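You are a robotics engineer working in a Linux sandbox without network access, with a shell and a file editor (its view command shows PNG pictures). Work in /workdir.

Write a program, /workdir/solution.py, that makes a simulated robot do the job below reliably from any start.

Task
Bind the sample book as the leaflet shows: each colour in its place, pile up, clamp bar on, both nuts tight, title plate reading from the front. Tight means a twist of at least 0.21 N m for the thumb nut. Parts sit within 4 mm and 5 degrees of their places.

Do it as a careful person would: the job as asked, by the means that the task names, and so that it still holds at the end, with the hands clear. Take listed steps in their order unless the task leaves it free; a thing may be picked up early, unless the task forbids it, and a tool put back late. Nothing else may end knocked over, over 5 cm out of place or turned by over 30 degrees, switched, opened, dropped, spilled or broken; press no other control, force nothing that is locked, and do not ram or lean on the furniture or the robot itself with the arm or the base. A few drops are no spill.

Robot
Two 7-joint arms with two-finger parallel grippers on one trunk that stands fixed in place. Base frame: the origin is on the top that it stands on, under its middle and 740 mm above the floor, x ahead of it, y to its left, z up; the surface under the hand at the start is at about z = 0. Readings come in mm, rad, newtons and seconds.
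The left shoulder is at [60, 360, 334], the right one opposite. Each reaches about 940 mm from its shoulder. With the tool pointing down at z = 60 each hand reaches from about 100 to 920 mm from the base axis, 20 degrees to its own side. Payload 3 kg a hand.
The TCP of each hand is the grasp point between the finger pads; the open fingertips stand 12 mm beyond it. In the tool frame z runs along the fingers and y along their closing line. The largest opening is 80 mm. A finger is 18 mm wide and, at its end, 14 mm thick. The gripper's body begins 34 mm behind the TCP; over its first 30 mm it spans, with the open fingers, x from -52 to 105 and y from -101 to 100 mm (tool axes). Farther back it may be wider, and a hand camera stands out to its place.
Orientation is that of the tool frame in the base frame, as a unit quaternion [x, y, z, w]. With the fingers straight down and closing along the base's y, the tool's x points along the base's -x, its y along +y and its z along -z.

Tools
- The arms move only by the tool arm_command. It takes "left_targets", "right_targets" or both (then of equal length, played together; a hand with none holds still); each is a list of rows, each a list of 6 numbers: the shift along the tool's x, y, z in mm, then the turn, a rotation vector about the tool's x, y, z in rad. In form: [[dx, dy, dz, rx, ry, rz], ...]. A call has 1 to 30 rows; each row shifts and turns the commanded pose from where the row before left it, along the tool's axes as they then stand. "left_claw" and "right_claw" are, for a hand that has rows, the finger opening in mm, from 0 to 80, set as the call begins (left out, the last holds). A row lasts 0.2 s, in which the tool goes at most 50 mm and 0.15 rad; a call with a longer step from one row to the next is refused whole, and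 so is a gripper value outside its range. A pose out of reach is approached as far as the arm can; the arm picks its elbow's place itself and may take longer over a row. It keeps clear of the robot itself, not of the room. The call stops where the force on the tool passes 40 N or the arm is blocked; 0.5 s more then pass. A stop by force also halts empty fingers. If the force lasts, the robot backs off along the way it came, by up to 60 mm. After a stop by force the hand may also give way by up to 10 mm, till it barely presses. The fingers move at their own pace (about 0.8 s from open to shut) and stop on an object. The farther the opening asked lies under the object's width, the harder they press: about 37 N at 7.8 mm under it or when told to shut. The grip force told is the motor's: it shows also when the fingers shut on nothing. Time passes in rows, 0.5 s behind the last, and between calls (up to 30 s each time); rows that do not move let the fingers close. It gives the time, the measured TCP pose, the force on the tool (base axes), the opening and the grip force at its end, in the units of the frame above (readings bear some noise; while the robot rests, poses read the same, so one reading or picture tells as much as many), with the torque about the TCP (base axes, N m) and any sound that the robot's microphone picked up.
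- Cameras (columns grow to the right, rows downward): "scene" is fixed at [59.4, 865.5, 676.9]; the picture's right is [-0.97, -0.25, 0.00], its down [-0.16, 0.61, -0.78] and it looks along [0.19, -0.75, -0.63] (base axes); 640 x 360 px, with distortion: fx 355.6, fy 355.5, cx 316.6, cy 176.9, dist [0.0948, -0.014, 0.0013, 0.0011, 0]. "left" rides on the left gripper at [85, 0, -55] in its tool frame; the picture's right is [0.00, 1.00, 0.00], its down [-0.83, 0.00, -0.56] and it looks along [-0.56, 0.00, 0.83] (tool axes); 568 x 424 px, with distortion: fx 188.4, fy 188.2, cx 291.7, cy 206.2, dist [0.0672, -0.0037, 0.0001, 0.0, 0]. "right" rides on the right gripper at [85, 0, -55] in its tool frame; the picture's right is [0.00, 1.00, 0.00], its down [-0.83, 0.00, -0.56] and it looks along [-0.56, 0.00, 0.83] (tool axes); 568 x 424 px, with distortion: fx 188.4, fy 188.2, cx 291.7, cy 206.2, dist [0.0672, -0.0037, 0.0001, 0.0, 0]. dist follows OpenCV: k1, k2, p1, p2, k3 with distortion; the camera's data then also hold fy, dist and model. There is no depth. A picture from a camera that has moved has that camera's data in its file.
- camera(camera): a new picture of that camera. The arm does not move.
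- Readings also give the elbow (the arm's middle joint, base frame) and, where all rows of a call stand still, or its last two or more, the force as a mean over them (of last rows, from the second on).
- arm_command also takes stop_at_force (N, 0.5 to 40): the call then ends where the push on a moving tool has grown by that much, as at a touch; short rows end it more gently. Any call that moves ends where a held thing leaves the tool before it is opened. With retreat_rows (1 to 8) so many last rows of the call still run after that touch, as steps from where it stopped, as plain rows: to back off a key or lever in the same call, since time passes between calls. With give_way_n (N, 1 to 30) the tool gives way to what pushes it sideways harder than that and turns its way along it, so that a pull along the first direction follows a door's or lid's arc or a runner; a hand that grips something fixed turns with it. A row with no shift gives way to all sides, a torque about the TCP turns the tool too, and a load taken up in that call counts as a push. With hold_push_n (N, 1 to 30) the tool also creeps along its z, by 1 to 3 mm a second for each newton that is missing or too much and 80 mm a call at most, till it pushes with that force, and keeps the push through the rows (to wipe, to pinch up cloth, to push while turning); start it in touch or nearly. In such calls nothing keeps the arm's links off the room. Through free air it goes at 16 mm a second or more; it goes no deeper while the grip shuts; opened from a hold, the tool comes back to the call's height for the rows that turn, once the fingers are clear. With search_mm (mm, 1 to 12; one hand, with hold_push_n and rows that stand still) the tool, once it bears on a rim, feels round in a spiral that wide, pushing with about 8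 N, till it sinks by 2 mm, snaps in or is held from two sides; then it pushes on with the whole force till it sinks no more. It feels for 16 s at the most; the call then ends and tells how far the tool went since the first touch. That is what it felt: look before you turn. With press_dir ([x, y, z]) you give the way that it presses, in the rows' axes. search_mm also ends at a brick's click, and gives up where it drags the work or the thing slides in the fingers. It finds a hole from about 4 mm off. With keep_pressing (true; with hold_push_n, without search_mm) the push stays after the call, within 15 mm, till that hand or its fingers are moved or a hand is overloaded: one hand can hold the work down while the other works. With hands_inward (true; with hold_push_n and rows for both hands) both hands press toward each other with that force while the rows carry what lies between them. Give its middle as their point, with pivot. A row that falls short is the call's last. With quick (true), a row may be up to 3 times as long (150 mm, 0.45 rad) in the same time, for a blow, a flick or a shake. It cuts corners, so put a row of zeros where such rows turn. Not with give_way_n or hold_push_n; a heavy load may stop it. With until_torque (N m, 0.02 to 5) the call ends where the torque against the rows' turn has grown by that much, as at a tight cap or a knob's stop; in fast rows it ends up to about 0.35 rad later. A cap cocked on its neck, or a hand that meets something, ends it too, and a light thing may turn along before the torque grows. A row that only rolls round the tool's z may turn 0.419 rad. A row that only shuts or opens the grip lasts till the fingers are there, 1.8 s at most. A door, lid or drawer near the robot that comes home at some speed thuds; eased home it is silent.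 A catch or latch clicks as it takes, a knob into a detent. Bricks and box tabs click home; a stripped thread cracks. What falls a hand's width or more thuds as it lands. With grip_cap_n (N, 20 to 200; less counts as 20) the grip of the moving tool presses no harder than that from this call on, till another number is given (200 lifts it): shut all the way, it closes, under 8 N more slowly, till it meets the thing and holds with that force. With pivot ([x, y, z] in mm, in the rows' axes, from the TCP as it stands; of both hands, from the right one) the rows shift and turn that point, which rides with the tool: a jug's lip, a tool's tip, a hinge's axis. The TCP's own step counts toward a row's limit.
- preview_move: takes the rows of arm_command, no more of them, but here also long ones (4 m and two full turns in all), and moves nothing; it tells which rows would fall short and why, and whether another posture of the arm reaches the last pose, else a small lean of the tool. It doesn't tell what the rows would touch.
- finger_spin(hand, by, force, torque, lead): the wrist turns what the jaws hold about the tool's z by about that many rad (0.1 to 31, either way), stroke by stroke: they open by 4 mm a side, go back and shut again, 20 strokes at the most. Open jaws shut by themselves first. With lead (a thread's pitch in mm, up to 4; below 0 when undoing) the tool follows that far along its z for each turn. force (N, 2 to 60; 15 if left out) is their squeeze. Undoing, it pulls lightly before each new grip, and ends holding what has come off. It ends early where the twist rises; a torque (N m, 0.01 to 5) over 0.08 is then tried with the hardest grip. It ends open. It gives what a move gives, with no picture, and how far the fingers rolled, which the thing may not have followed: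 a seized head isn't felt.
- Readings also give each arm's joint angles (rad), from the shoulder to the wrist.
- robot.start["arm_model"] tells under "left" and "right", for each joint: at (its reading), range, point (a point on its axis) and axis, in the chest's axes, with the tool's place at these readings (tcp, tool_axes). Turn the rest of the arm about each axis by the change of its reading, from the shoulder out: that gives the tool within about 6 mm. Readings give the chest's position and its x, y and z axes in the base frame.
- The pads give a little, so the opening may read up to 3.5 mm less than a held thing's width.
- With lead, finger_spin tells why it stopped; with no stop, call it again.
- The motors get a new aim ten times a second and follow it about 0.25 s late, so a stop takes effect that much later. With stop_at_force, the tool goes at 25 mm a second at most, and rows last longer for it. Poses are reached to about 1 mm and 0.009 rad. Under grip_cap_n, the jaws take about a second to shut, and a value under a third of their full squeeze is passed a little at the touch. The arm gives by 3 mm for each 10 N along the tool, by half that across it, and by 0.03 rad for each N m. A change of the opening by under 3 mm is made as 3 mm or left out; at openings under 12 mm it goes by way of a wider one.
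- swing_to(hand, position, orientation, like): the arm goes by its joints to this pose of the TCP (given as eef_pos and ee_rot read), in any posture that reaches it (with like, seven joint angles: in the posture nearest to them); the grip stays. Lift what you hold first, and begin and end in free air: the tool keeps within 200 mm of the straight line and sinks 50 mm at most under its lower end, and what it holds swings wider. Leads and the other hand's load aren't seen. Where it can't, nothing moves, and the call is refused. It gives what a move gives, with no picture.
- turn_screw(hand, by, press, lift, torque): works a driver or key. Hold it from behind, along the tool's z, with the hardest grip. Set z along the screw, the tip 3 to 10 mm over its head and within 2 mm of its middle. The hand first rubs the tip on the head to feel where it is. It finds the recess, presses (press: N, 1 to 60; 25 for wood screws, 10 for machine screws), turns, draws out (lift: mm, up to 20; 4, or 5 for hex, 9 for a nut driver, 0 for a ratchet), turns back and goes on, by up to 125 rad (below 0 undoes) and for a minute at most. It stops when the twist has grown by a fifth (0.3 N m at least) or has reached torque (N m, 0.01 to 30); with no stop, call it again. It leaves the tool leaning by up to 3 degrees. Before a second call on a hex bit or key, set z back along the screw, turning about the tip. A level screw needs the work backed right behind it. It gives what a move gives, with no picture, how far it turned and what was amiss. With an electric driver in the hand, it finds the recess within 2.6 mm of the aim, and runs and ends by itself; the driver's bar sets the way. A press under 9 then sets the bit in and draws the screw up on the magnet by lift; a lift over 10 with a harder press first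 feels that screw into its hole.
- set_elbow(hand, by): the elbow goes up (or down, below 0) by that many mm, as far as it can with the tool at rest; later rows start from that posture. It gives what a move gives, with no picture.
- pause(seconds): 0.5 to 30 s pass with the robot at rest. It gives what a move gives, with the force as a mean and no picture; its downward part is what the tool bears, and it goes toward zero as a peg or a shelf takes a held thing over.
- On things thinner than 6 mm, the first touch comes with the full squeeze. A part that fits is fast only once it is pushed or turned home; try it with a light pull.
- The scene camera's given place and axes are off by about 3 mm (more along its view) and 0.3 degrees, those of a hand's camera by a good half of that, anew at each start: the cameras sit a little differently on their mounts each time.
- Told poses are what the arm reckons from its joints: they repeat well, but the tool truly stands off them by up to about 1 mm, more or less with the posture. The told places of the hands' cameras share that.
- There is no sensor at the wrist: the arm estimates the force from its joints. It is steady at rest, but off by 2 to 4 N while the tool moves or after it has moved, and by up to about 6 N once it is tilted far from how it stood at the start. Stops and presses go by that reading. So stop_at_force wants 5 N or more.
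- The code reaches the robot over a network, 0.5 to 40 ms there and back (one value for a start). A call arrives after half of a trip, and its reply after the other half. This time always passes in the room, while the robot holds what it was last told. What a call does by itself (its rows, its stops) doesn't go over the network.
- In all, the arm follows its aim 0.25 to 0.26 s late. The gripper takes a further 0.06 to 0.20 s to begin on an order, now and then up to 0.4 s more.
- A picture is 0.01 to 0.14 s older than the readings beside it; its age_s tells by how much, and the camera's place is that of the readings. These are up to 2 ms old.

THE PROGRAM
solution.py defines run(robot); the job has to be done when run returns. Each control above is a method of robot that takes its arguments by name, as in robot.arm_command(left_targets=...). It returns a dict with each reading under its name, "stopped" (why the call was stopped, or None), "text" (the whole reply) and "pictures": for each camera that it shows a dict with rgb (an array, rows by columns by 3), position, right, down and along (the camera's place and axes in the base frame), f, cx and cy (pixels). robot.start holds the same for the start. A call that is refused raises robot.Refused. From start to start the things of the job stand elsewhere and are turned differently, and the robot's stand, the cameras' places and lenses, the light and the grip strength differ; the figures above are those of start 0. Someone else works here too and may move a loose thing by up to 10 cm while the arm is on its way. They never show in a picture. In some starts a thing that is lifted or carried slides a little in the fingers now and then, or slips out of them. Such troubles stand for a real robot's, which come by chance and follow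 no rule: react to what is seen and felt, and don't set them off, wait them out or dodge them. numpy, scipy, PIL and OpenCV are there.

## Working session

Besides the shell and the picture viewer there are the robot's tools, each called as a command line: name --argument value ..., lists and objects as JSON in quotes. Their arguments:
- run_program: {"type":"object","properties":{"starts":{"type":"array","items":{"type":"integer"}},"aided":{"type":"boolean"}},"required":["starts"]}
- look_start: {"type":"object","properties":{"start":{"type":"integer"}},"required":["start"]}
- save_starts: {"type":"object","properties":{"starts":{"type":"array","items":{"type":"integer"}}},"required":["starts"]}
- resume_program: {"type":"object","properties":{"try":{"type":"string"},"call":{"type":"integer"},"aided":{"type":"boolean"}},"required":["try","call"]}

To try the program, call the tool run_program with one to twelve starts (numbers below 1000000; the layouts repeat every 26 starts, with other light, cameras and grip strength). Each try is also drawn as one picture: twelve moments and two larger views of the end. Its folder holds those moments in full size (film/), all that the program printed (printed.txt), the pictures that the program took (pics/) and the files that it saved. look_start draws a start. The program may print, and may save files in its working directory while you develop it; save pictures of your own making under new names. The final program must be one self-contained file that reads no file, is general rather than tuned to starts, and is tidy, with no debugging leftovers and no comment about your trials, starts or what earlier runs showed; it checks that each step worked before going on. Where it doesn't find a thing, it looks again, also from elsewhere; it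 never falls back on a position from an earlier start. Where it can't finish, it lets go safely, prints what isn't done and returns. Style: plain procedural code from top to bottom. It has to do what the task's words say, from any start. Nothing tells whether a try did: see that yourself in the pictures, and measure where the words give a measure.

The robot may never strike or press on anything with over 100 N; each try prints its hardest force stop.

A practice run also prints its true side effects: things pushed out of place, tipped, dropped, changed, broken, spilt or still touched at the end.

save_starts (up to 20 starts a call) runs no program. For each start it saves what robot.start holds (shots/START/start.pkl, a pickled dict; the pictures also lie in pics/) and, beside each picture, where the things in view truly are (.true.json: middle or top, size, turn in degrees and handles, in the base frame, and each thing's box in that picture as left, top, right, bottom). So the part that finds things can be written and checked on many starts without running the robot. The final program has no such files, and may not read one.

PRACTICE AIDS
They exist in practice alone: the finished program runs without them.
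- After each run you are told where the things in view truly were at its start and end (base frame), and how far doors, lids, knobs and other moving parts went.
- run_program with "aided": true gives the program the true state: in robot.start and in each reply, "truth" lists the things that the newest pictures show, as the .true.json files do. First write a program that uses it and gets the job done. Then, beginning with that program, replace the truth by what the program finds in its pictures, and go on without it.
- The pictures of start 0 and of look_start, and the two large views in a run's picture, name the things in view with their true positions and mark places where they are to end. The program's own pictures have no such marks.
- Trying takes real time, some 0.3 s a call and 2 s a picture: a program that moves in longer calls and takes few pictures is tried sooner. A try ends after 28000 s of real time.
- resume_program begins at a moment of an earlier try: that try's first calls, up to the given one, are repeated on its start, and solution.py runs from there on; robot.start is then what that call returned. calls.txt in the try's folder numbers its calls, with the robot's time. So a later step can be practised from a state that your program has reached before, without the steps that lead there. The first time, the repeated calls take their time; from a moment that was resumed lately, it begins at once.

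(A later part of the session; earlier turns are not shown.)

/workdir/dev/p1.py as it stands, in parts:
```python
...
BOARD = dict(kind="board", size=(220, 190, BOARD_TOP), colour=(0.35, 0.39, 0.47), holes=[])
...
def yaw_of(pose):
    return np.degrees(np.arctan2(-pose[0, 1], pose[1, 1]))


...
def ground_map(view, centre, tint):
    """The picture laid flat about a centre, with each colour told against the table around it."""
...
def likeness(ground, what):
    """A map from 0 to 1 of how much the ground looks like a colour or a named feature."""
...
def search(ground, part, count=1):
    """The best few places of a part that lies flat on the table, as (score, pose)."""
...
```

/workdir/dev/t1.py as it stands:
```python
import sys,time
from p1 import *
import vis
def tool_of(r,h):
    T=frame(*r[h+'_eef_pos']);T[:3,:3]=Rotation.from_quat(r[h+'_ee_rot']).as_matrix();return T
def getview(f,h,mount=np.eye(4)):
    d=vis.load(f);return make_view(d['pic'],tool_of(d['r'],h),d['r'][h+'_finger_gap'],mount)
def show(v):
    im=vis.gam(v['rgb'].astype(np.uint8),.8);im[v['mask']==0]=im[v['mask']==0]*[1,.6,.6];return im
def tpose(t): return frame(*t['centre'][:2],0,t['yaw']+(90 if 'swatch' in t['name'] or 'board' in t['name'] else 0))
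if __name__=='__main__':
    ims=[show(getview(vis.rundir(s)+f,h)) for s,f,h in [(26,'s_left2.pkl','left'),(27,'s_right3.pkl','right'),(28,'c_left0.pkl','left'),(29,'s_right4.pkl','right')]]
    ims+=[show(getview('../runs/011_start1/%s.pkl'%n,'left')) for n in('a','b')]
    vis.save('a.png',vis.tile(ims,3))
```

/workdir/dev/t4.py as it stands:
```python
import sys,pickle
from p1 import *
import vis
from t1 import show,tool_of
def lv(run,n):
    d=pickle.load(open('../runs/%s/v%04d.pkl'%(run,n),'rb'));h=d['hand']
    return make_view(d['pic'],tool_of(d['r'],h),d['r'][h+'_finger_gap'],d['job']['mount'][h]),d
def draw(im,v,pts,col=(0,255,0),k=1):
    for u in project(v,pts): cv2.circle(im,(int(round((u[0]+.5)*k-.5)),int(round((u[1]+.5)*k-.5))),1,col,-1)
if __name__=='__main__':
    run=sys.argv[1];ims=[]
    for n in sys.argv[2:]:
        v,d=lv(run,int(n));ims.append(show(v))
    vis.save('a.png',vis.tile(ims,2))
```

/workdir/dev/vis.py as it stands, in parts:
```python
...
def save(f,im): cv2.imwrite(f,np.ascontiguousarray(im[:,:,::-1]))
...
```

View /workdir/dev/a.png

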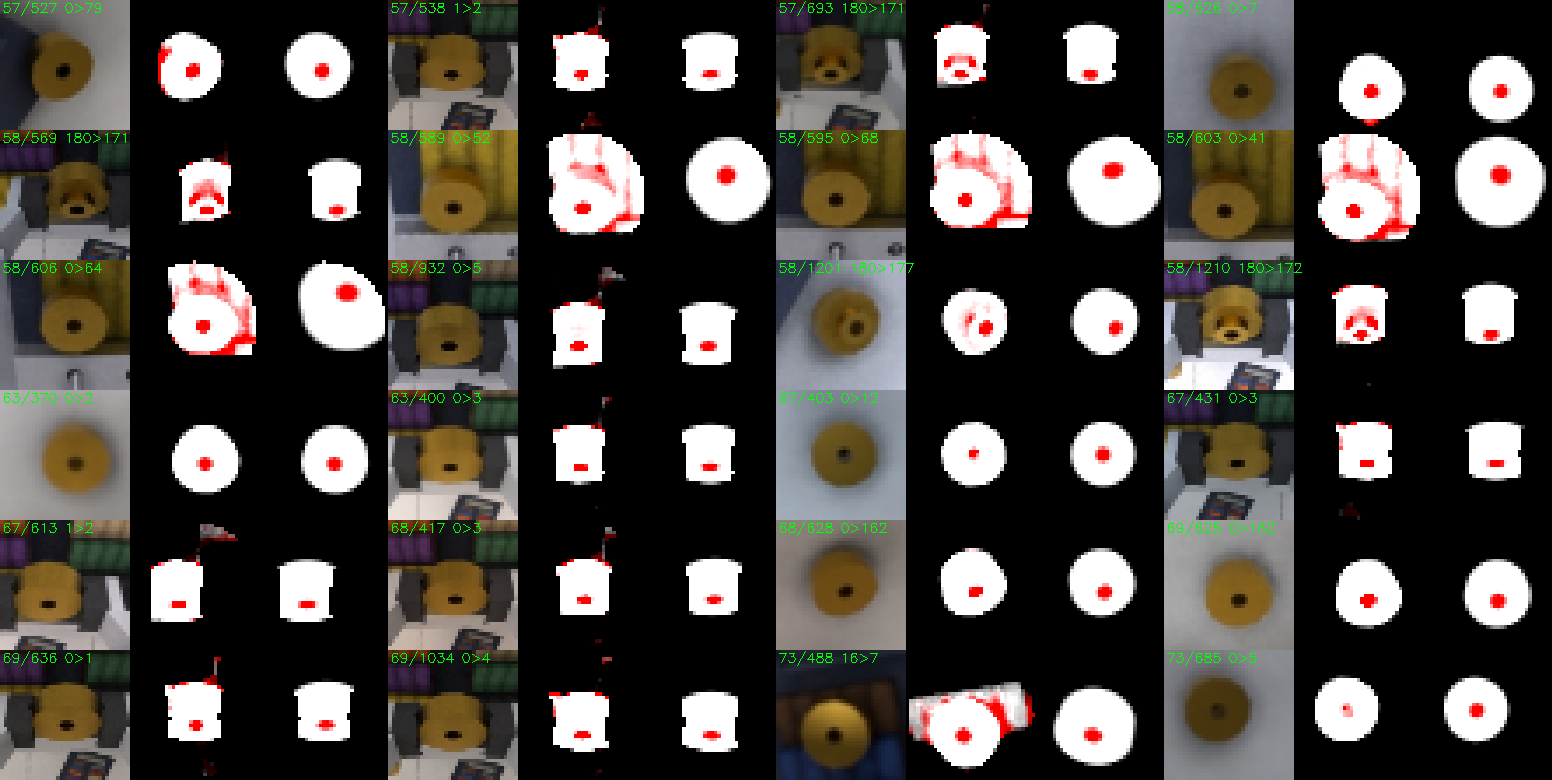

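```bash
cd /workdir/dev; grep -B4 "board False" ../runs/027_*/log.txt | grep "pic\|board False" | cut -c13-140 | head -24; cat > t20.py <<'E'
from t4 import *
exec(open('p2.py').read())
ims=[]
for run,n in [a.split('/') for a in sys.argv[1:]]:
    v,d=lv('027_start'+run,int(n)); job=d['job']; t=[t for t in d['truth'] if 'board' in t['name']]
    g=ground_map(v,v['pose'][:2,3],job['tint'][d['hand']])
    sc,p=search(g,BOARD)[0]; print(run,n,t and (t[0]['centre'],t[0]['yaw']),round(sc,2),p[:2,3].round(1),round(yaw_of(p),1))
    ims.append(cv2.resize(d['pic']['rgb'],(536,400))); ims.append(np.dstack([(likeness(g,BOARD['colour'])*255*g['seen']+60*~g['seen']).astype(np.uint8)]*3))
vis.save('a.png',np.vstack([np.hstack(ims[i:i+4]) for i in range(0,len(ims),4)]))
E
```

```text
start61/log.txt-  pic 118 right [301.6 86.3 112.2 y0.1 t-7.9]
start61/log.txt:  board False [340.3 85.6 -0.1 y-0.0 t0.0] truth (340.00,85.00,39.00) -90.00 0
start67/log.txt:  board False [339.2 85.0 -0.0 y-0.4 t0.1] truth (340.00,85.00,39.00) -90.00 0
start68/log.txt-  pic 244 left [307.9 84.0 114.9 y180.0 t30.1]
start68/log.txt:  board False [340.9 85.0 -0.5 y-0.1 t0.0] truth (340.00,85.00,39.00) -90.00 0
start69/log.txt-  pic 230 left [306.0 85.1 114.3 y-179.8 t29.7]
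start69/log.txt:  board False [340.0 85.3 -0.2 y0.1 t0.1] truth (340.00,85.00,39.00) -90.00 0
start69/log.txt:  board False [341.6 90.8 -0.0 y-1.6 t0.0] truth (360.00,114.00,39.00) -98.00 0
start69/log.txt-  pic 1501 right [340.4 67.2 115.9 y88.2 t-0.3]
start69/log.txt:  board False [341.6 90.8 -0.0 y-1.6 t0.0] truth (360.00,114.00,39.00) -98.00 0
start69/log.txt-  pic 1523 left [342.8 114.1 115.3 y-91.1 t0.1]
start69/log.txt:  board False [341.6 90.8 -0.0 y-1.6 t0.0] truth (360.00,114.00,39.00) -98.00 0
start69/log.txt-  pic 1542 left [342.1 114.0 115.7 y-91.6 t0.1]
start69/log.txt:  board False [341.6 90.8 -0.0 y-1.6 t0.0] truth (360.00,114.00,39.00) -98.00 0
start69/log.txt-  pic 1561 left [341.8 114.4 114.7 y-91.9 t-0.1]
start69/log.txt:  board False [341.6 90.8 -0.0 y-1.6 t0.0] truth (360.00,114.00,39.00) -98.00 0
start69/log.txt-  pic 1580 left [340.9 114.4 115.2 y-91.8 t-0.3]
start69/log.txt:  board False [341.6 90.8 -0.0 y-1.6 t0.0] truth (360.00,114.00,39.00) -98.00 0
start69/log.txt-  pic 1599 left [342.2 114.7 115.9 y-91.8 t-0.3]
start69/log.txt:  board False [341.6 90.8 -0.0 y-1.6 t0.0] truth (360.00,114.00,39.00) -98.00 0
start69/log.txt-  pic 1618 left [342.9 113.1 113.6 y-91.5 t-0.2]
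start69/log.txt:  board False [341.6 90.8 -0.0 y-1.6 t0.0] truth (360.00,114.00,39.00) -98.00 0
start69/log.txt-  pic 1637 left [342.6 112.9 115.8 y-91.8 t0.3]
start69/log.txt:  board False [341.6 90.8 -0.0 y-1.6 t0.0] truth (360.00,114.00,39.00) -98.00 0
```

```bash
cd /workdir; wc -l dev/p1.py dev/p2.py dev/dbg.py; cat dev/p1.py
```

```text
  549 dev/p1.py
  817 dev/p2.py
  112 dev/dbg.py
 1478 total
"""Bind the sample book: ten swatches, the clamp bar, two thumb nuts, the title plate.

Lengths are in mm and angles in degrees. A pose is a 4 x 4 matrix in the base frame.
A part's own frame lies in the middle of its underside, with x along its length
(toward a swatch's head, or the way that the title reads) and z up.
"""
import itertools

import cv2
import numpy as np
from scipy.optimize import least_squares
from scipy.spatial.transform import Rotation

# ---------------------------------------------------------------- the kit

BOARD_TOP = 10.0
POST_X = 88.0
POSTS = ((-57, 79), (-29, 66), (29, 66), (57, 79))      # y on the board, height of the tip
POST_TOP = 79.0
BAR_SEAT = BOARD_TOP + 45.5
TIGHT = 0.28                                            # N m; the task's 0.21 and a margin for the reading's noise
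HEAD_COLOUR = (0.28, 0.28, 0.29)
BACKING_COLOUR = (0.12, 0.12, 0.12)
BRIGHTER = np.full(3, 0.58)

# The leaflet's steps in their order: name, length, colour against the table, pile, layer.
SWATCHES = (
    ("brown", 160, (0.51, 0.36, 0.25), -43, 0), ("grey", 160, (0.51, 0.51, 0.52), 43, 0),
    ("blue", 138, (0.26, 0.37, 0.63), -43, 1), ("red", 138, (0.69, 0.25, 0.23), 43, 1),
    ("orange", 116, (0.92, 0.47, 0.20), -43, 2), ("beige", 116, (0.92, 0.80, 0.58), 43, 2),
    ("purple", 94, (0.46, 0.29, 0.56), -43, 3), ("green", 94, (0.32, 0.50, 0.36), 43, 3),
    ("yellow", 72, (0.92, 0.76, 0.21), -43, 4), ("black", 72, (0.21, 0.21, 0.22), 43, 4),
)
# Each part: its kind, size, colour, holes (x, y), and place on the board (x, y, z, yaw).
PARTS = {name + " swatch": dict(kind="swatch", size=(length, 55, 9), colour=colour,
                                holes=[(length / 2 - 12, y) for y in (-14, 14)],
                                place=(POST_X + 12 - length / 2, pile, BOARD_TOP + 9 * layer, 0))
         for name, length, colour, pile, layer in SWATCHES}
PARTS["clamp bar"] = dict(kind="bar", size=(170, 24, 10), holes=[(y, 0) for y, _ in POSTS],
                          place=(POST_X, 0, BAR_SEAT, 90))
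for _name, _y in (("first nut", -57), ("second nut", 57)):
    PARTS[_name] = dict(kind="nut", size=(27.4, 27.4, 15), holes=[(0, 0)],
                        place=(POST_X, _y, BAR_SEAT + 10, 0))
PARTS["title plate"] = dict(kind="plate", size=(120, 24, 13), holes=[], place=(-86.2, 0, BOARD_TOP, -90))
BOARD = dict(kind="board", size=(220, 190, BOARD_TOP), colour=(0.35, 0.39, 0.47), holes=[])

# The title as it reads, in cells of 1 x 2 mm.
TITLE = (
    ".######..#####...####..######..###...###...####.######.....#####..#####..###....#####.###.#########..#####..",
    ".###.##.###.###.######.###.##.#####.#####.#####..####.....##############.###...######.###.#################.",
    ".###.##.###.###.##..##.######.#####.#####.######..###.....###.######.###.###...###.######.##########.###....",
    ".###.##.###.###.##..##.######.###########.######..###.....###....###.###.###...###.######.#########...####..",
    ".###.##.###.###.##..##.###.##.###.###.###.######..###.....###.######.###.###...###.##.###.######.######.###.",
    ".######..######.######.###.##.###.###.###.######..###.....#######.######.####..######.######.###.###.######.",
    "..####....###....####...##.##..#...#...#..##..##..##........###....####..#####..####....###...##.##...####..",
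)
LEAFLET_UP = np.array([0.454, 0, 0.891])                # up along its leaning face
SHOULDER = {"left": np.array([60.0, 360, 334]), "right": np.array([60.0, -360, 334])}
SIDE = {"left": 1, "right": -1}


# ---------------------------------------------------------------- geometry

def frame(x=0.0, y=0.0, z=0.0, yaw=0.0):
    c, s = np.cos(np.radians(yaw)), np.sin(np.radians(yaw))
    return np.array([[c, -s, 0, x], [s, c, 0, y], [0, 0, 1, z], [0, 0, 0, 1.0]])


def nudge(step):
    """The pose change of a shift (mm) and a rotation vector (degrees)."""
    pose = frame(*step[:3])
    pose[:3, :3] = cv2.Rodrigues(np.radians(np.array(step[3:], float)))[0]
    return pose


def tool_pose(point, yaw, lean=0.0):
    """Fingers down, with the camera behind them as seen along yaw; a lean lifts the camera."""
    return frame(*point, yaw) @ nudge([0, 0, 0, 0, 180 + lean, 0])


def inverse(pose):
    return np.linalg.inv(pose)


def moved(pose, points):
    return np.asarray(points, float) @ pose[:3, :3].T + pose[:3, 3]


def yaw_of(pose):
    return np.degrees(np.arctan2(-pose[0, 1], pose[1, 1]))


def tilt_of(pose):
    return np.degrees(np.arccos(np.clip(pose[2, 2], -1, 1)))


def wrap(angle, low=-180):
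    return (angle - low) % 360 + low


def lattice(xs, ys, zs=(0,)):
    return np.array(list(itertools.product(xs, ys, zs)), float)


def ring(radius, count, centre=(0, 0)):
    angles = np.arange(count) * 2 * np.pi / count
    return np.stack([centre[0] + radius * np.cos(angles), centre[1] + radius * np.sin(angles), 0 * angles], 1)


def finger_boxes(gap):
    """Both fingers as boxes in the tool frame, each x0, x1, y0, y1, z0, z1."""
    return [(-half, half, *sorted((side * gap / 2, side * (gap / 2 + thick))), z0, z1) for side in (1, -1)
            for half, thick, z0, z1 in ((9, 14.5, -4, 12), (10, 21, -18, -4), (11, 27, -34, -18))]


def box_corners(box):
    return lattice(box[0:2], box[2:4], box[4:6])


def part_box(part, margin=0.0):
    length, width, height = part["size"]
    return -length / 2 - margin, length / 2 + margin, -width / 2 - margin, width / 2 + margin, 0, height


# ---------------------------------------------------------------- pictures

def project(view, points):
    """Pixels of base-frame points; those that the lens cannot show land far outside."""
    local = (points - view["pose"][:3, 3]) @ view["pose"][:3, :3]
    depth = np.maximum(local[..., 2], 1e-3)
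    x, y = local[..., 0] / depth, local[..., 1] / depth
    k1, k2, p1, p2, k3 = view["dist"]
    r2 = np.minimum(x * x + y * y, 6)
    gain = 1 + r2 * (k1 + r2 * (k2 + r2 * k3))
    u = view["f"] * (x * gain + 2 * p1 * x * y + p2 * (r2 + 2 * x * x)) + view["cx"]
    v = view["fy"] * (y * gain + 2 * p2 * x * y + p1 * (r2 + 2 * y * y)) + view["cy"]
    return np.clip(np.stack([u, v], -1), -5000, 5000)


def sample(image, pixels, how=cv2.INTER_LINEAR):
    """The image's values at a list or a table of pixels; zero outside."""
    table = pixels.astype(np.float32)
    if table.ndim == 2:
        return cv2.remap(image, table[None], None, how)[0]
    return cv2.remap(image, table, None, how)


def hide(view, points, margin=3):
    """The view with whatever lies behind the hull of these points left out."""
    points = np.vstack([points + (np.roll(points, k, 0) - points) * t for k in (1, 2, 3, 4) for t in (0, 0.3, 0.6)])
    points = points[(points - view["pose"][:3, 3]) @ view["pose"][:3, 2] > 5]
    mask = view["mask"].copy()
    if len(points) > 2:
        hull = cv2.convexHull(project(view, points).round().astype(np.int32))
        cv2.fillConvexPoly(mask, hull, 0)
        cv2.polylines(mask, [hull], True, 0, 2 * margin + 1)
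    return dict(view, mask=mask)


def make_view(picture, tool, gap, mount):
    """A hand camera's picture with its pose put right by mount, and the gripper masked."""
    told = frame(*picture["position"])
    told[:3, :3] = np.column_stack([picture["right"], picture["down"], picture["along"]])
    view = {key: picture[key] for key in ("f", "fy", "cx", "cy", "dist")}
    view.update(told=told, pose=told @ mount, tool=tool,
                rgb=cv2.GaussianBlur(picture["rgb"].astype(np.float32), (0, 0), 0.6),
                mask=np.zeros(picture["rgb"].shape[:2], np.uint8))
    body = project(view, moved(tool, [[22, 0, -34]]))[0, 1]
    view["mask"][4:int(body), 4:-4] = 1
    for box in finger_boxes(gap):
        view = hide(view, moved(tool, box_corners(box)), 2)
    return view


# ---------------------------------------------------------------- finding things

def tint_and_light(rgb):
    logs = np.log(rgb)
    return logs[..., [0, 2]] - logs[..., [1]], np.log(rgb.mean(-1))


def table_tint(views):
    """The colour cast of one camera: that of the grey table, which fills most of what it sees below."""
    tints = []
    for view in views:
        pixels = project(view, lattice(np.arange(160, 500, 15), np.arange(-450, 450, 15)))
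        seen = sample(view["mask"], pixels, cv2.INTER_NEAREST) > 0
        tints.append(tint_and_light(sample(view["rgb"], pixels)[seen] + 1)[0])
    return np.median(np.vstack(tints), 0)


def ground_map(view, centre, tint):
    """The picture laid flat about a centre, with each colour told against the table around it."""
    height = 10.0
    step = float(np.clip((view["pose"][2, 3] - height) / 150, 1.2, 2.2))
    origin = np.array(centre[:2]) - 200 * step
    xs, ys = np.meshgrid(origin[0] + np.arange(400) * step, origin[1] + np.arange(400) * step)
    points = np.dstack([xs, ys, 0 * xs + height])
    pixels = project(view, points)
    away = np.hypot(xs - view["pose"][0, 3], ys - view["pose"][1, 3]) / (view["pose"][2, 3] - height)
    seen = (sample(view["mask"], pixels, cv2.INTER_NEAREST) > 0) & (away < 2)
    hue, light = tint_and_light(sample(view["rgb"], pixels) + 1)
    hue -= tint.astype(np.float32)
    plain = seen & (np.abs(hue).max(2) < 0.09)
    level = np.percentile(light[plain], 70) if plain.sum() > 2000 else np.log(170)
    table = (plain & (np.abs(light - level + 0.1) < 0.35)).astype(np.float32)
    window = (int(90 / step),) * 2
    light -= (cv2.blur(light * table, window) + 0.02 * level) / (cv2.blur(table, window) + 0.02)
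    return dict(hue=hue, light=light, seen=seen, origin=origin, step=step, eye=view["pose"][:3, 3] - [0, 0, height])


def likeness(ground, what):
    """A map from 0 to 1 of how much the ground looks like a colour or a named feature."""
    hue, light = ground["hue"], ground["light"]
    if isinstance(what, str):
        size = int(13 / ground["step"]) | 1
        paper = cv2.morphologyEx(light, cv2.MORPH_CLOSE, np.ones((size, size), np.uint8))
        grey = np.clip(2 - np.abs(hue).max(2) / 0.22, 0, 1)
        return {"ink": np.clip((paper - light) / 0.25, 0, 1),
                "pale": np.clip((light + 0.65) / 0.3, 0, 1) * np.clip(1 - (paper - light) / 0.3, 0, 1) * grey,
                "paper": np.clip((paper + 0.3) / 0.25, 0, 1) * grey,
                "gold": np.clip((hue[..., 0] - hue[..., 1]) / 0.3, 0, 1),
                "brass": np.clip((-hue[..., 1] - 0.2) / 0.25, 0, 1) * np.clip(3 - np.abs(hue[..., 0] - 0.2) / 0.13, 0, 1)}[what]
    want_hue, want_light = tint_and_light(np.array(what, np.float32))
    strength = np.linalg.norm(want_hue)
    along = want_hue / (strength + 1e-6)
    off = hue - want_hue
    off -= (off @ along)[..., None] * along * np.float32(strength / (0.6 + strength))
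    spread = 0.33 if what == HEAD_COLOUR else 0.25
    return np.exp(-0.5 * ((off ** 2).sum(2) / (0.09 + 0.04 * strength) ** 2 + ((light - want_light) / spread) ** 2))


def probes(part):
    """What tells a part: groups of (colour or feature, wanted there or not, points). The first is its core."""
    length, width, _ = part["size"]
    x, y, colour = length / 2, width / 2, part.get("colour")
    if part["kind"] == "swatch":
        return [(colour, True, lattice(np.linspace(7 - x, x - 31, 6), (-20, -7, 7, 20))),
                (HEAD_COLOUR, True, lattice((x - 17, x - 6), (-23, 0, 23))),
                (colour, False, lattice(np.linspace(8 - x, x - 32, 4), (-y - 7, y + 7))),
                (colour, False, lattice((-x - 10,), (-18, 0, 18))),
                (HEAD_COLOUR, False, lattice((x + 10,), (-18, 0, 18))),
                ("gold", True, np.vstack([ring(4.5, 4, hole) for hole in part["holes"]]))]
    if part["kind"] == "nut":
        return [("brass", True, ring(9, 12)), ("brass", False, ring(21, 12))]
    if part["kind"] == "bar":
        return [("ink", True, lattice((x,), (0,))) for x, _ in part["holes"]] + [
            ("pale", True, lattice((-76, -68, 68, 76), (0,))),
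            ("pale", True, lattice((-43, -18, -9, 0, 9, 18, 43), (-3, 3))),
            ("pale", True, lattice((-57, -29, 29, 57), (-8.5, 8.5)))]
    if part["kind"] == "plate":
        return [("ink", True, lattice(np.linspace(*ends, 6), (-4, 0, 4))) for ends in ((-50, -28), (-24, -2), (6, 26), (30, 50))] + [
            ("paper", True, lattice(np.linspace(-55, 55, 8), (-8.5, 0, 8.5))),
            ("ink", False, lattice(np.linspace(-50, 50, 8), (-9.5, 9.5))),
            ("ink", False, lattice((-57, 57), (-5, 0, 5)))]
    return [(colour, True, lattice((-x + 6, -x / 2, 0, x / 2, x - 6), (-y + 7, -y / 2, 0, y / 2, y - 7))),
            (colour, False, lattice(np.linspace(-x, x, 6), (-y - 8, y + 8))),
            (colour, False, lattice((-x - 8, x + 8), np.linspace(-y, y, 6)))]


def stand(ground, part, places):
    """Poses for rows of: x and y where the middle of the part's top shows in the map,
    the height of its lowest corner, yaw, pitch and roll."""
    poses = np.tile(np.eye(4), (len(places), 1, 1))
    poses[:, :3, :3] = Rotation.from_euler("ZYX", places[:, 3:], degrees=True).as_matrix()
    rise = places[:, 2] + np.abs(poses[:, 2, :2]) @ part["size"][:2] / 2
    eye = ground["eye"]
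    poses[:, :2, 3] = eye[:2] + (places[:, :2] - eye[:2]) * (1 - rise / eye[2])[:, None] - poses[:, :2, 2] * part["size"][2]
    poses[:, 2, 3] = rise
    return poses


def match(ground, part, groups, places):
    """How well each place fits the groups of (map, points): mostly by the worst group."""
    poses, eye = stand(ground, part, places).astype(np.float32), ground["eye"]
    middles = poses[:, :3, 3] + (poses[:, :3, 2] - [0, 0, 1]) * part["size"][2] - eye
    fits = []
    for image, points in groups:
        rays = poses[:, :3, :3] @ points.T.astype(np.float32) + middles[..., None].astype(np.float32)
        spots = (rays[:, :2] / rays[:, 2:]).transpose(0, 2, 1) * np.float32(-eye[2] / ground["step"])
        fits.append(sample(image, spots + ((eye[:2] - ground["origin"]) / ground["step"]).astype(np.float32)).mean(1))
    return 0.5 * np.min(fits, 0) + 0.5 * np.prod(fits, 0) ** (1 / len(fits))


def scan(ground, part):
    """Try a part flat at every yaw wherever its core colour shows: (groups, places, scores)."""
    groups = []
    for what, wanted, points in probes(part):
        image = likeness(ground, what)
        groups.append((np.where(ground["seen"], image if wanted else 1 - image, 0.2 if wanted else 0.7).astype(np.float32), points))
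    core, points = groups[0]
    size = 5 if part["kind"] == "bar" else 0.7 * part["size"][1]
    lure = cv2.blur(core, (max(1, int(size / ground["step"])),) * 2)
    lure -= 0.4 * cv2.blur(core, (int(4 * size / ground["step"]),) * 2)
    stride = max(1, round(part["size"][1] / 7 / ground["step"])) if part["kind"] != "bar" else 2
    lure = lure[::stride, ::stride]
    rows, columns = np.unravel_index(np.argsort(-lure, None)[:400], lure.shape)
    anchors = ground["origin"] + np.column_stack([columns, rows]) * stride * ground["step"]
    yaws = {"nut": [0], "board": np.arange(-44, 45, 4), "bar": np.arange(0, 360, 2.5)}.get(part["kind"], np.arange(0, 360, 5))
    places = np.vstack([np.column_stack([anchors - moved(frame(yaw=yaw), points.mean(0))[:2],
                                         np.tile([0, yaw, 0, 0], (len(anchors), 1))]) for yaw in yaws])
    return groups, places, np.concatenate([match(ground, part, groups, some) for some in np.array_split(places, 4)])


def search(ground, part, count=1):
    """The best few places of a part that lies flat on the table, as (score, pose)."""
    groups, places, scores = scan(ground, part)
    steps = np.zeros((125, 6))
    steps[:, [0, 1, 3]] = lattice(np.arange(-2, 3), np.arange(-2, 3), np.arange(-2, 3) * (part["kind"] != "nut"))
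    found = []
    for _ in range(count + 2):
        start = place = places[scores.argmax()]
        for scale in (3, 3, 2, 2, 1):
            near = place + steps * scale
            fits = match(ground, part, groups, near)
            place = near[fits > fits.max() - 0.005].mean(0)
        found.append((float(fits.max()), stand(ground, part, place[None])[0]))
        scores[(np.hypot(*(places[:, :2] - start[:2]).T) < 26) & (np.abs(wrap(places[:, 3] - start[3])) < 60)] = 0
    return sorted(found, key=lambda entry: -entry[0])[:count]


def search_askew(ground, part):
    """Likely poses of a part that may lie on other things and be tilted, as (score, pose)."""
    groups, places, scores = scan(ground, part)
    dice, jitter = np.random.default_rng(0), np.array([4, 4, 22, 4, 12, 10])
    for scale in (1, 1, 0.8, 0.6, 0.5, 0.4, 0.3):
        best = np.argsort(-scores)[:250]
        places = np.repeat(places[best], 24, 0) + dice.normal(size=(24 * len(best), 6)) * jitter * scale
        places[:, 2] = np.minimum(np.abs(places[:, 2]), 70)
        scores = match(ground, part, groups, places) - np.hypot(places[:, 4], places[:, 5]) / 500
    best = np.argsort(-scores)[:160:8]
    return list(zip(scores[best], stand(ground, part, places[best])))


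# ---------------------------------------------------------------- fitting edges

def edges(part, eye, held=False):
    """A part's telling edges as seen from the eye: rows of point, outward direction, and the colour
    that grows outward across the edge (zero where any change of colour counts)."""
    length, width, height = part["size"]
    kind, rows = part["kind"], []

    def add(points, outward, colour=(0, 0, 0)):
        rows.append(np.hstack([points, np.broadcast_to(outward, points.shape), np.broadcast_to(colour, points.shape)]))

    def toward(colour):
        change = np.subtract(colour, part["colour"])
        return 0.118 * change / (change @ change)       # so that a fifth of the whole change just counts

    for hole in part["holes"]:
        if kind == "swatch":
            add(ring(5.7, 12, hole) + [0, 0, height], ring(1, 12), (-0.7, -0.4, 0.6))
        else:
            add(ring(3.2 if kind == "nut" else 3.6, 12, hole) + [0, 0, height], ring(1, 12), BRIGHTER * (kind == "bar"))
    if kind == "nut":
        outward = ring(1, 36)
        points = outward * length / 2
        points[:, 2] = np.where(outward @ eye > length / 2, 5, height)          # the head stands on a collar
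        add(points, outward, (-0.55, -0.25, 0.8))
        return np.vstack(rows)
    if kind == "swatch":
        add(lattice((length / 2 - 24,), np.linspace(-24, 24, 12), (height - 0.4,)), (1, 0, 0), toward(HEAD_COLOUR))
    if kind == "plate" and held:
        add(lattice((-52.7,), (-5, -3, -1, 1, 3, 5), (height,)), (-1, 0, 0), BRIGHTER)      # where the title begins
        add(lattice((52.7,), (-4, -3, 3, 3.5), (height,)), (1, 0, 0), BRIGHTER)              # and where it ends
    for axis, sign in itertools.product((0, 1), (1, -1)):
        outward = np.eye(3)[axis] * sign
        half, span = part["size"][axis] / 2, part["size"][1 - axis] / 2 - 3
        points = outward * half + np.outer(np.linspace(-span, span, int(np.clip(span / 2, 6, 40))), np.eye(3)[1 - axis])
        facing = eye @ outward > half + 0.17 * eye[2] * (kind == "swatch")
        points[:, 2] = 0 if facing and (kind in ("swatch", "board") or kind == "plate" and held) else height
        colour = {"board": 1, "plate": 0 if held else -1}.get(kind, 0) * BRIGHTER
        if kind == "swatch" and held and facing and outward[0] < 0:
            points[:, 2], colour = 1.5, toward(BACKING_COLOUR)
        elif kind == "swatch" and not facing:
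            points[:, 2] -= np.where(points[:, 0] < length / 2 - 24, 0.6, 0.2)      # rounded pile, sunk head
        add(points, outward, colour)
    return np.vstack(rows)


def find_edges(view, pose, model, reach):
    """Where the model's edges show within reach pixels: (model points, pixels, normals),
    which of the model's rows these are, and which rows were in view."""
    points, outward = model[:, :3], model[:, 3:6]
    pixels = project(view, moved(pose, points))
    along = project(view, moved(pose, points + 0.3 * np.cross([0, 0, 1], outward))) - pixels
    along /= np.linalg.norm(along, axis=1, keepdims=True) + 1e-9
    normals = along[:, ::-1] * [1, -1]
    normals *= np.sign(((project(view, moved(pose, points + 0.3 * outward)) - pixels) * normals).sum(1))[:, None]
    offsets = np.arange(-reach - 1, reach + 1.01, 0.25)
    lines = pixels[:, None] + offsets[None, :, None] * normals[:, None]
    profiles = sum(sample(view["rgb"], lines + k * along[:, None], cv2.INTER_CUBIC) for k in (-0.6, 0.6)) / 2
    change, offsets = profiles[:, 6:] - profiles[:, :-6], offsets[3:-3]
    strength = np.where(model[:, 6:].any(1)[:, None], (change * model[:, None, 6:]).sum(2), np.linalg.norm(change, axis=2))
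    peaks = (strength[:, 1:-1] >= strength[:, :-2]) & (strength[:, 1:-1] > strength[:, 2:])
    rating = peaks * strength[:, 1:-1] * np.exp(-0.5 * (offsets[1:-1] / reach) ** 2)
    best, index = rating.argmax(1) + 1, np.arange(len(points))
    a, b, c = (strength[index, best + k] for k in (-1, 0, 1))
    shift = offsets[best] + 0.25 * np.clip((a - c) / (2 * (a - 2 * b + c) - 1e-6), -1, 1)
    found = pixels + shift[:, None] * normals
    visible = (sample(view["mask"], pixels, cv2.INTER_NEAREST) > 0) & (sample(view["mask"], found, cv2.INTER_NEAREST) > 0)
    good = visible & (rating.max(1) > 4)
    return (points[good], found[good], normals[good]), good, visible


def misses(view, pose, found):
    points, pixels, normals = found
    return ((project(view, moved(pose, points)) - pixels) * normals).sum(1)


def soften(values, scale):
    """Residuals whose squares grow only slowly beyond the scale, so that stray edges count little."""
    return np.sign(values) * np.sqrt(np.log1p((values / scale) ** 2))


def fit(view, part, guess, spread, reaches=(5, 3, 1.5, 1.5), held=False):
    """Draw a guessed pose onto the picture's edges. spread: how far each of its six numbers may be off.
    Returns the pose and the share of edges that agree with it, lengthwise or crosswise, whichever is less."""
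    step, spread = np.zeros(6), np.array(spread, float)
    for reach in reaches:
        pose = guess @ nudge(step)
        model = edges(part, moved(inverse(pose), view["pose"][:3, 3]), held)
        found, good, visible = find_edges(view, pose, model, reach)
        if len(found[0]) < 12:
            return guess, 0.0
        step = least_squares(lambda s: np.append(0.6 * soften(misses(view, guess @ nudge(s), found), reach / 4), s / spread),
                             step, method="lm", max_nfev=60).x
    pose = guess @ nudge(step)
    good[good] = np.abs(misses(view, pose, found)) < 0.8
    ends = np.abs(model[:, 3]) > 0.6
    return pose, float(min(good[rows].sum() / max(visible[rows].sum(), 0.3 * rows.sum()) for rows in (ends, ~ends)))


def lettering(view, pose):
    """How well the title shows at this pose of the plate; 1 at best."""
    letters = cv2.GaussianBlur(np.array([[cell == "#" for cell in row] for row in TITLE], np.float32), (0, 0), 0.8, sigmaY=0.4)
    letters -= cv2.blur(letters, (9, 1))
    xs, ys = np.meshgrid(np.arange(-53.5, 54), np.arange(6, -7, -2))
    pixels = project(view, moved(pose, np.dstack([xs, ys, 0 * xs + 13])))
    ink = -sample(view["rgb"], pixels).mean(2)
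    seen = cv2.erode(sample(view["mask"], pixels, cv2.INTER_NEAREST), np.ones((1, 9), np.uint8)) > 0
    ink = (ink - cv2.blur(ink, (9, 1))) * seen
    return float((ink * letters).sum() / (np.linalg.norm(ink) * np.linalg.norm(letters) + 1e-6))


def by_title(view, pose):
    """The plate's pose, shifted a little to where the title shows best."""
    return max((pose @ frame(x, y) for x, y, _ in lattice(np.arange(-4, 4.1, 0.5), (-1, 0, 1))), key=lambda near: lettering(view, near))


def fit_closely(view, part, guess, spread):
    """As fit, for a part in the fingers or in its place; the plate is judged by its title."""
    if part["kind"] != "plate":
        return fit(view, part, guess, spread, (7, 3, 1.5, 1.5), True)
    pose = fit(view, part, by_title(view, guess), spread, (3, 1.5, 1.5), True)[0]
    return pose, 1.1 * lettering(view, pose)


def draw_nuts(eye, rays, middles, axes):
    """For many nuts at once, how far each ray from the eye meets the nut, and how far its hole."""
    start = (eye - middles).astype(np.float32)
    axes, rays = axes.astype(np.float32), rays.astype(np.float32)
    height, square = (start * axes).sum(1)[:, None], (start * start).sum(1)[:, None]
    rise, toward = axes @ rays.T + 1e-7, start @ rays.T

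    def within(radius, far):
        off_axis = np.sqrt(np.maximum(square + far * (2 * toward + far) - (height + far * rise) ** 2, 0))
        return np.clip(0.5 + (radius - off_axis) / 1.5, 0, 1)

    nearest, cover = (height * rise - toward) / (1.00001 - rise ** 2), 0
    for radius, low, high in ((13.9, -1.5, 7.5), (6.3, -7.5, -1.5)):            # head and collar
        one, two = (low - height) / rise, (high - height) / rise
        cover = np.maximum(cover, within(radius, np.clip(nearest, np.minimum(one, two), np.maximum(one, two))))
    return cover, within(3.1, (np.sign(height) * 7.5 - height) / rise) * (np.abs(height) > 7.5)


def fit_nut(view, tint, guess):
    """The pose of a nut near a guessed one, whichever way up it lies, with its y level; and how well it matches."""
    eye, middle = view["pose"][:3, 3], moved(guess, [0, 0, 7.5])
    sight = (middle - eye) / np.linalg.norm(middle - eye)
    across = np.linalg.svd(sight[None])[2][1:]
    steps = np.arange(-27, 28, 1.5)
    points = middle + np.dstack(np.meshgrid(steps, steps)) @ across
    pixels = project(view, points)
    hue, light = tint_and_light(sample(view["rgb"], pixels) + 1)
    patch = dict(hue=hue - tint.astype(np.float32), light=light, step=1.5)
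    brass = likeness(patch, "brass")
    filled = cv2.morphologyEx(brass, cv2.MORPH_CLOSE, cv2.getStructuringElement(cv2.MORPH_ELLIPSE, (7, 7)))
    hole = np.maximum(filled - brass, filled * np.clip((cv2.medianBlur(light, 5 * 1) * 0 + cv2.morphologyEx(light, cv2.MORPH_CLOSE, np.ones((7, 7), np.uint8)) - light - 0.2) / 0.5, 0, 1))
    seen = (sample(view["mask"], pixels, cv2.INTER_NEAREST) > 0) & (np.linalg.norm(points - middle, axis=2) < 27)
    rays = points[seen] - eye
    rays /= np.linalg.norm(rays, axis=1, keepdims=True)
    filled, hole, dice = filled[seen], hole[seen], np.random.default_rng(0)
    if filled.sum() < 40:
        return guess, 0.0
    middles, axes = np.tile(filled @ points[seen] / filled.sum(), (60, 1)), dice.normal(size=(60, 3))
    for scale in (1, 0.8, 0.6, 0.45, 0.3, 0.2, 0.15, 0.1):
        middles = np.repeat(middles, 12, 0) + scale * (2.5 * dice.normal(size=(720, 3)) + 5 * dice.normal(size=(720, 1)) * sight)
        axes = np.repeat(axes, 12, 0) + scale * 0.25 * dice.normal(size=(720, 3))
        axes /= np.linalg.norm(axes, axis=1, keepdims=True)
        cover, bore = draw_nuts(eye, rays, middles, axes)
        scores = 1 - ((cover - filled) ** 2 + 3 * (bore - hole) ** 2).sum(1) / max(filled.sum(), 200)
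        best = np.argsort(-scores)[:60]
        middles, axes = middles[best], axes[best]
    x, y, z = axes[:10].mean(0)
    pose = frame(*middles[:10].mean(0), np.degrees(np.arctan2(y, x))) @ nudge([0, 0, 0, 0, np.degrees(np.arctan2(np.hypot(x, y), z)), 0])
    fit_nut.debug = patch, seen, filled, hole, cover[best[0]], bore[best[0]], sample(view["rgb"], pixels)
    return pose @ frame(z=-7.5), float(scores.max())


def calibrate(views, board):
    """How a camera truly sits on its hand, from views of the board between which the wrist has turned.
    Returns that correction and the board's pose."""
    spread = np.array([3, 3, 3, 0.3, 0.3, 0.3, 20, 20, 0.1, 0.15, 0.15, 10])
    guess, step = frame(*board[:2, 3], 0, yaw_of(board)), np.zeros(12)

    def mounted(s):
        return [dict(view, pose=view["told"] @ nudge(s[:6])) for view in views]

    for reach in (9, 5, 2.5, 1.5):
        pose = guess @ nudge(step[6:])
        found = [find_edges(view, pose, edges(BOARD, moved(inverse(pose), view["pose"][:3, 3])), reach)[0]
                 for view in mounted(step)]
        step = least_squares(lambda s: np.concatenate(
            [0.6 * soften(misses(view, guess @ nudge(s[6:]), hits), reach / 4) for view, hits in zip(mounted(s), found)]
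            + [s / spread]), step, method="lm", max_nfev=120).x
    return nudge(step[:6]), guess @ nudge(step[6:])


def find_leaflet(views, board):
    """The pose of the foot of the leaflet's face, by the two dark pictures in its lowest row; None if unseen."""
    dark = np.vstack([lattice((0,), (-152, -125, -99), (18, 34, 66, 81)), lattice((0,), (10, 28, 46), (35, 50, 65))])
    pale = np.vstack([lattice((0,), (-161, -90, -45, 85), (20, 40, 60, 80)), lattice((0,), (-145, -125, -105), (8,))])
    dark, pale = (points * [0, 1, 0] + points[:, 2:] * LEAFLET_UP for points in (dark, pale))
    feet = board[:3, 3] * [1, 1, 0] + lattice(np.arange(150, 231, 2), np.arange(-120, 121, 2))
    total, count = 0.0, 0.3
    for view in views:
        pixels = project(view, feet[:, None] + np.vstack([pale, dark]))
        seen = sample(view["mask"], pixels, cv2.INTER_NEAREST)
        light = view["rgb"].mean(2)
        darkness = np.clip(1.6 - 2 * light / cv2.dilate(light, np.ones((41, 41), np.uint8)).clip(1), 0, 1)
        total, count = total + seen * (sample(darkness, pixels) - 0.4), count + seen
    darkness = total / count
    scores = darkness[:, len(pale):].mean(1) - darkness[:, :len(pale)].mean(1)
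    return frame(*feet[scores.argmax()]) if scores.max() > 0.35 else None


def leaflet_corners(foot):
    return moved(foot, [(x, y, z) for y in (-210, 210) for x, z in ((0, 0), (135, 265), (193, 0))])
```

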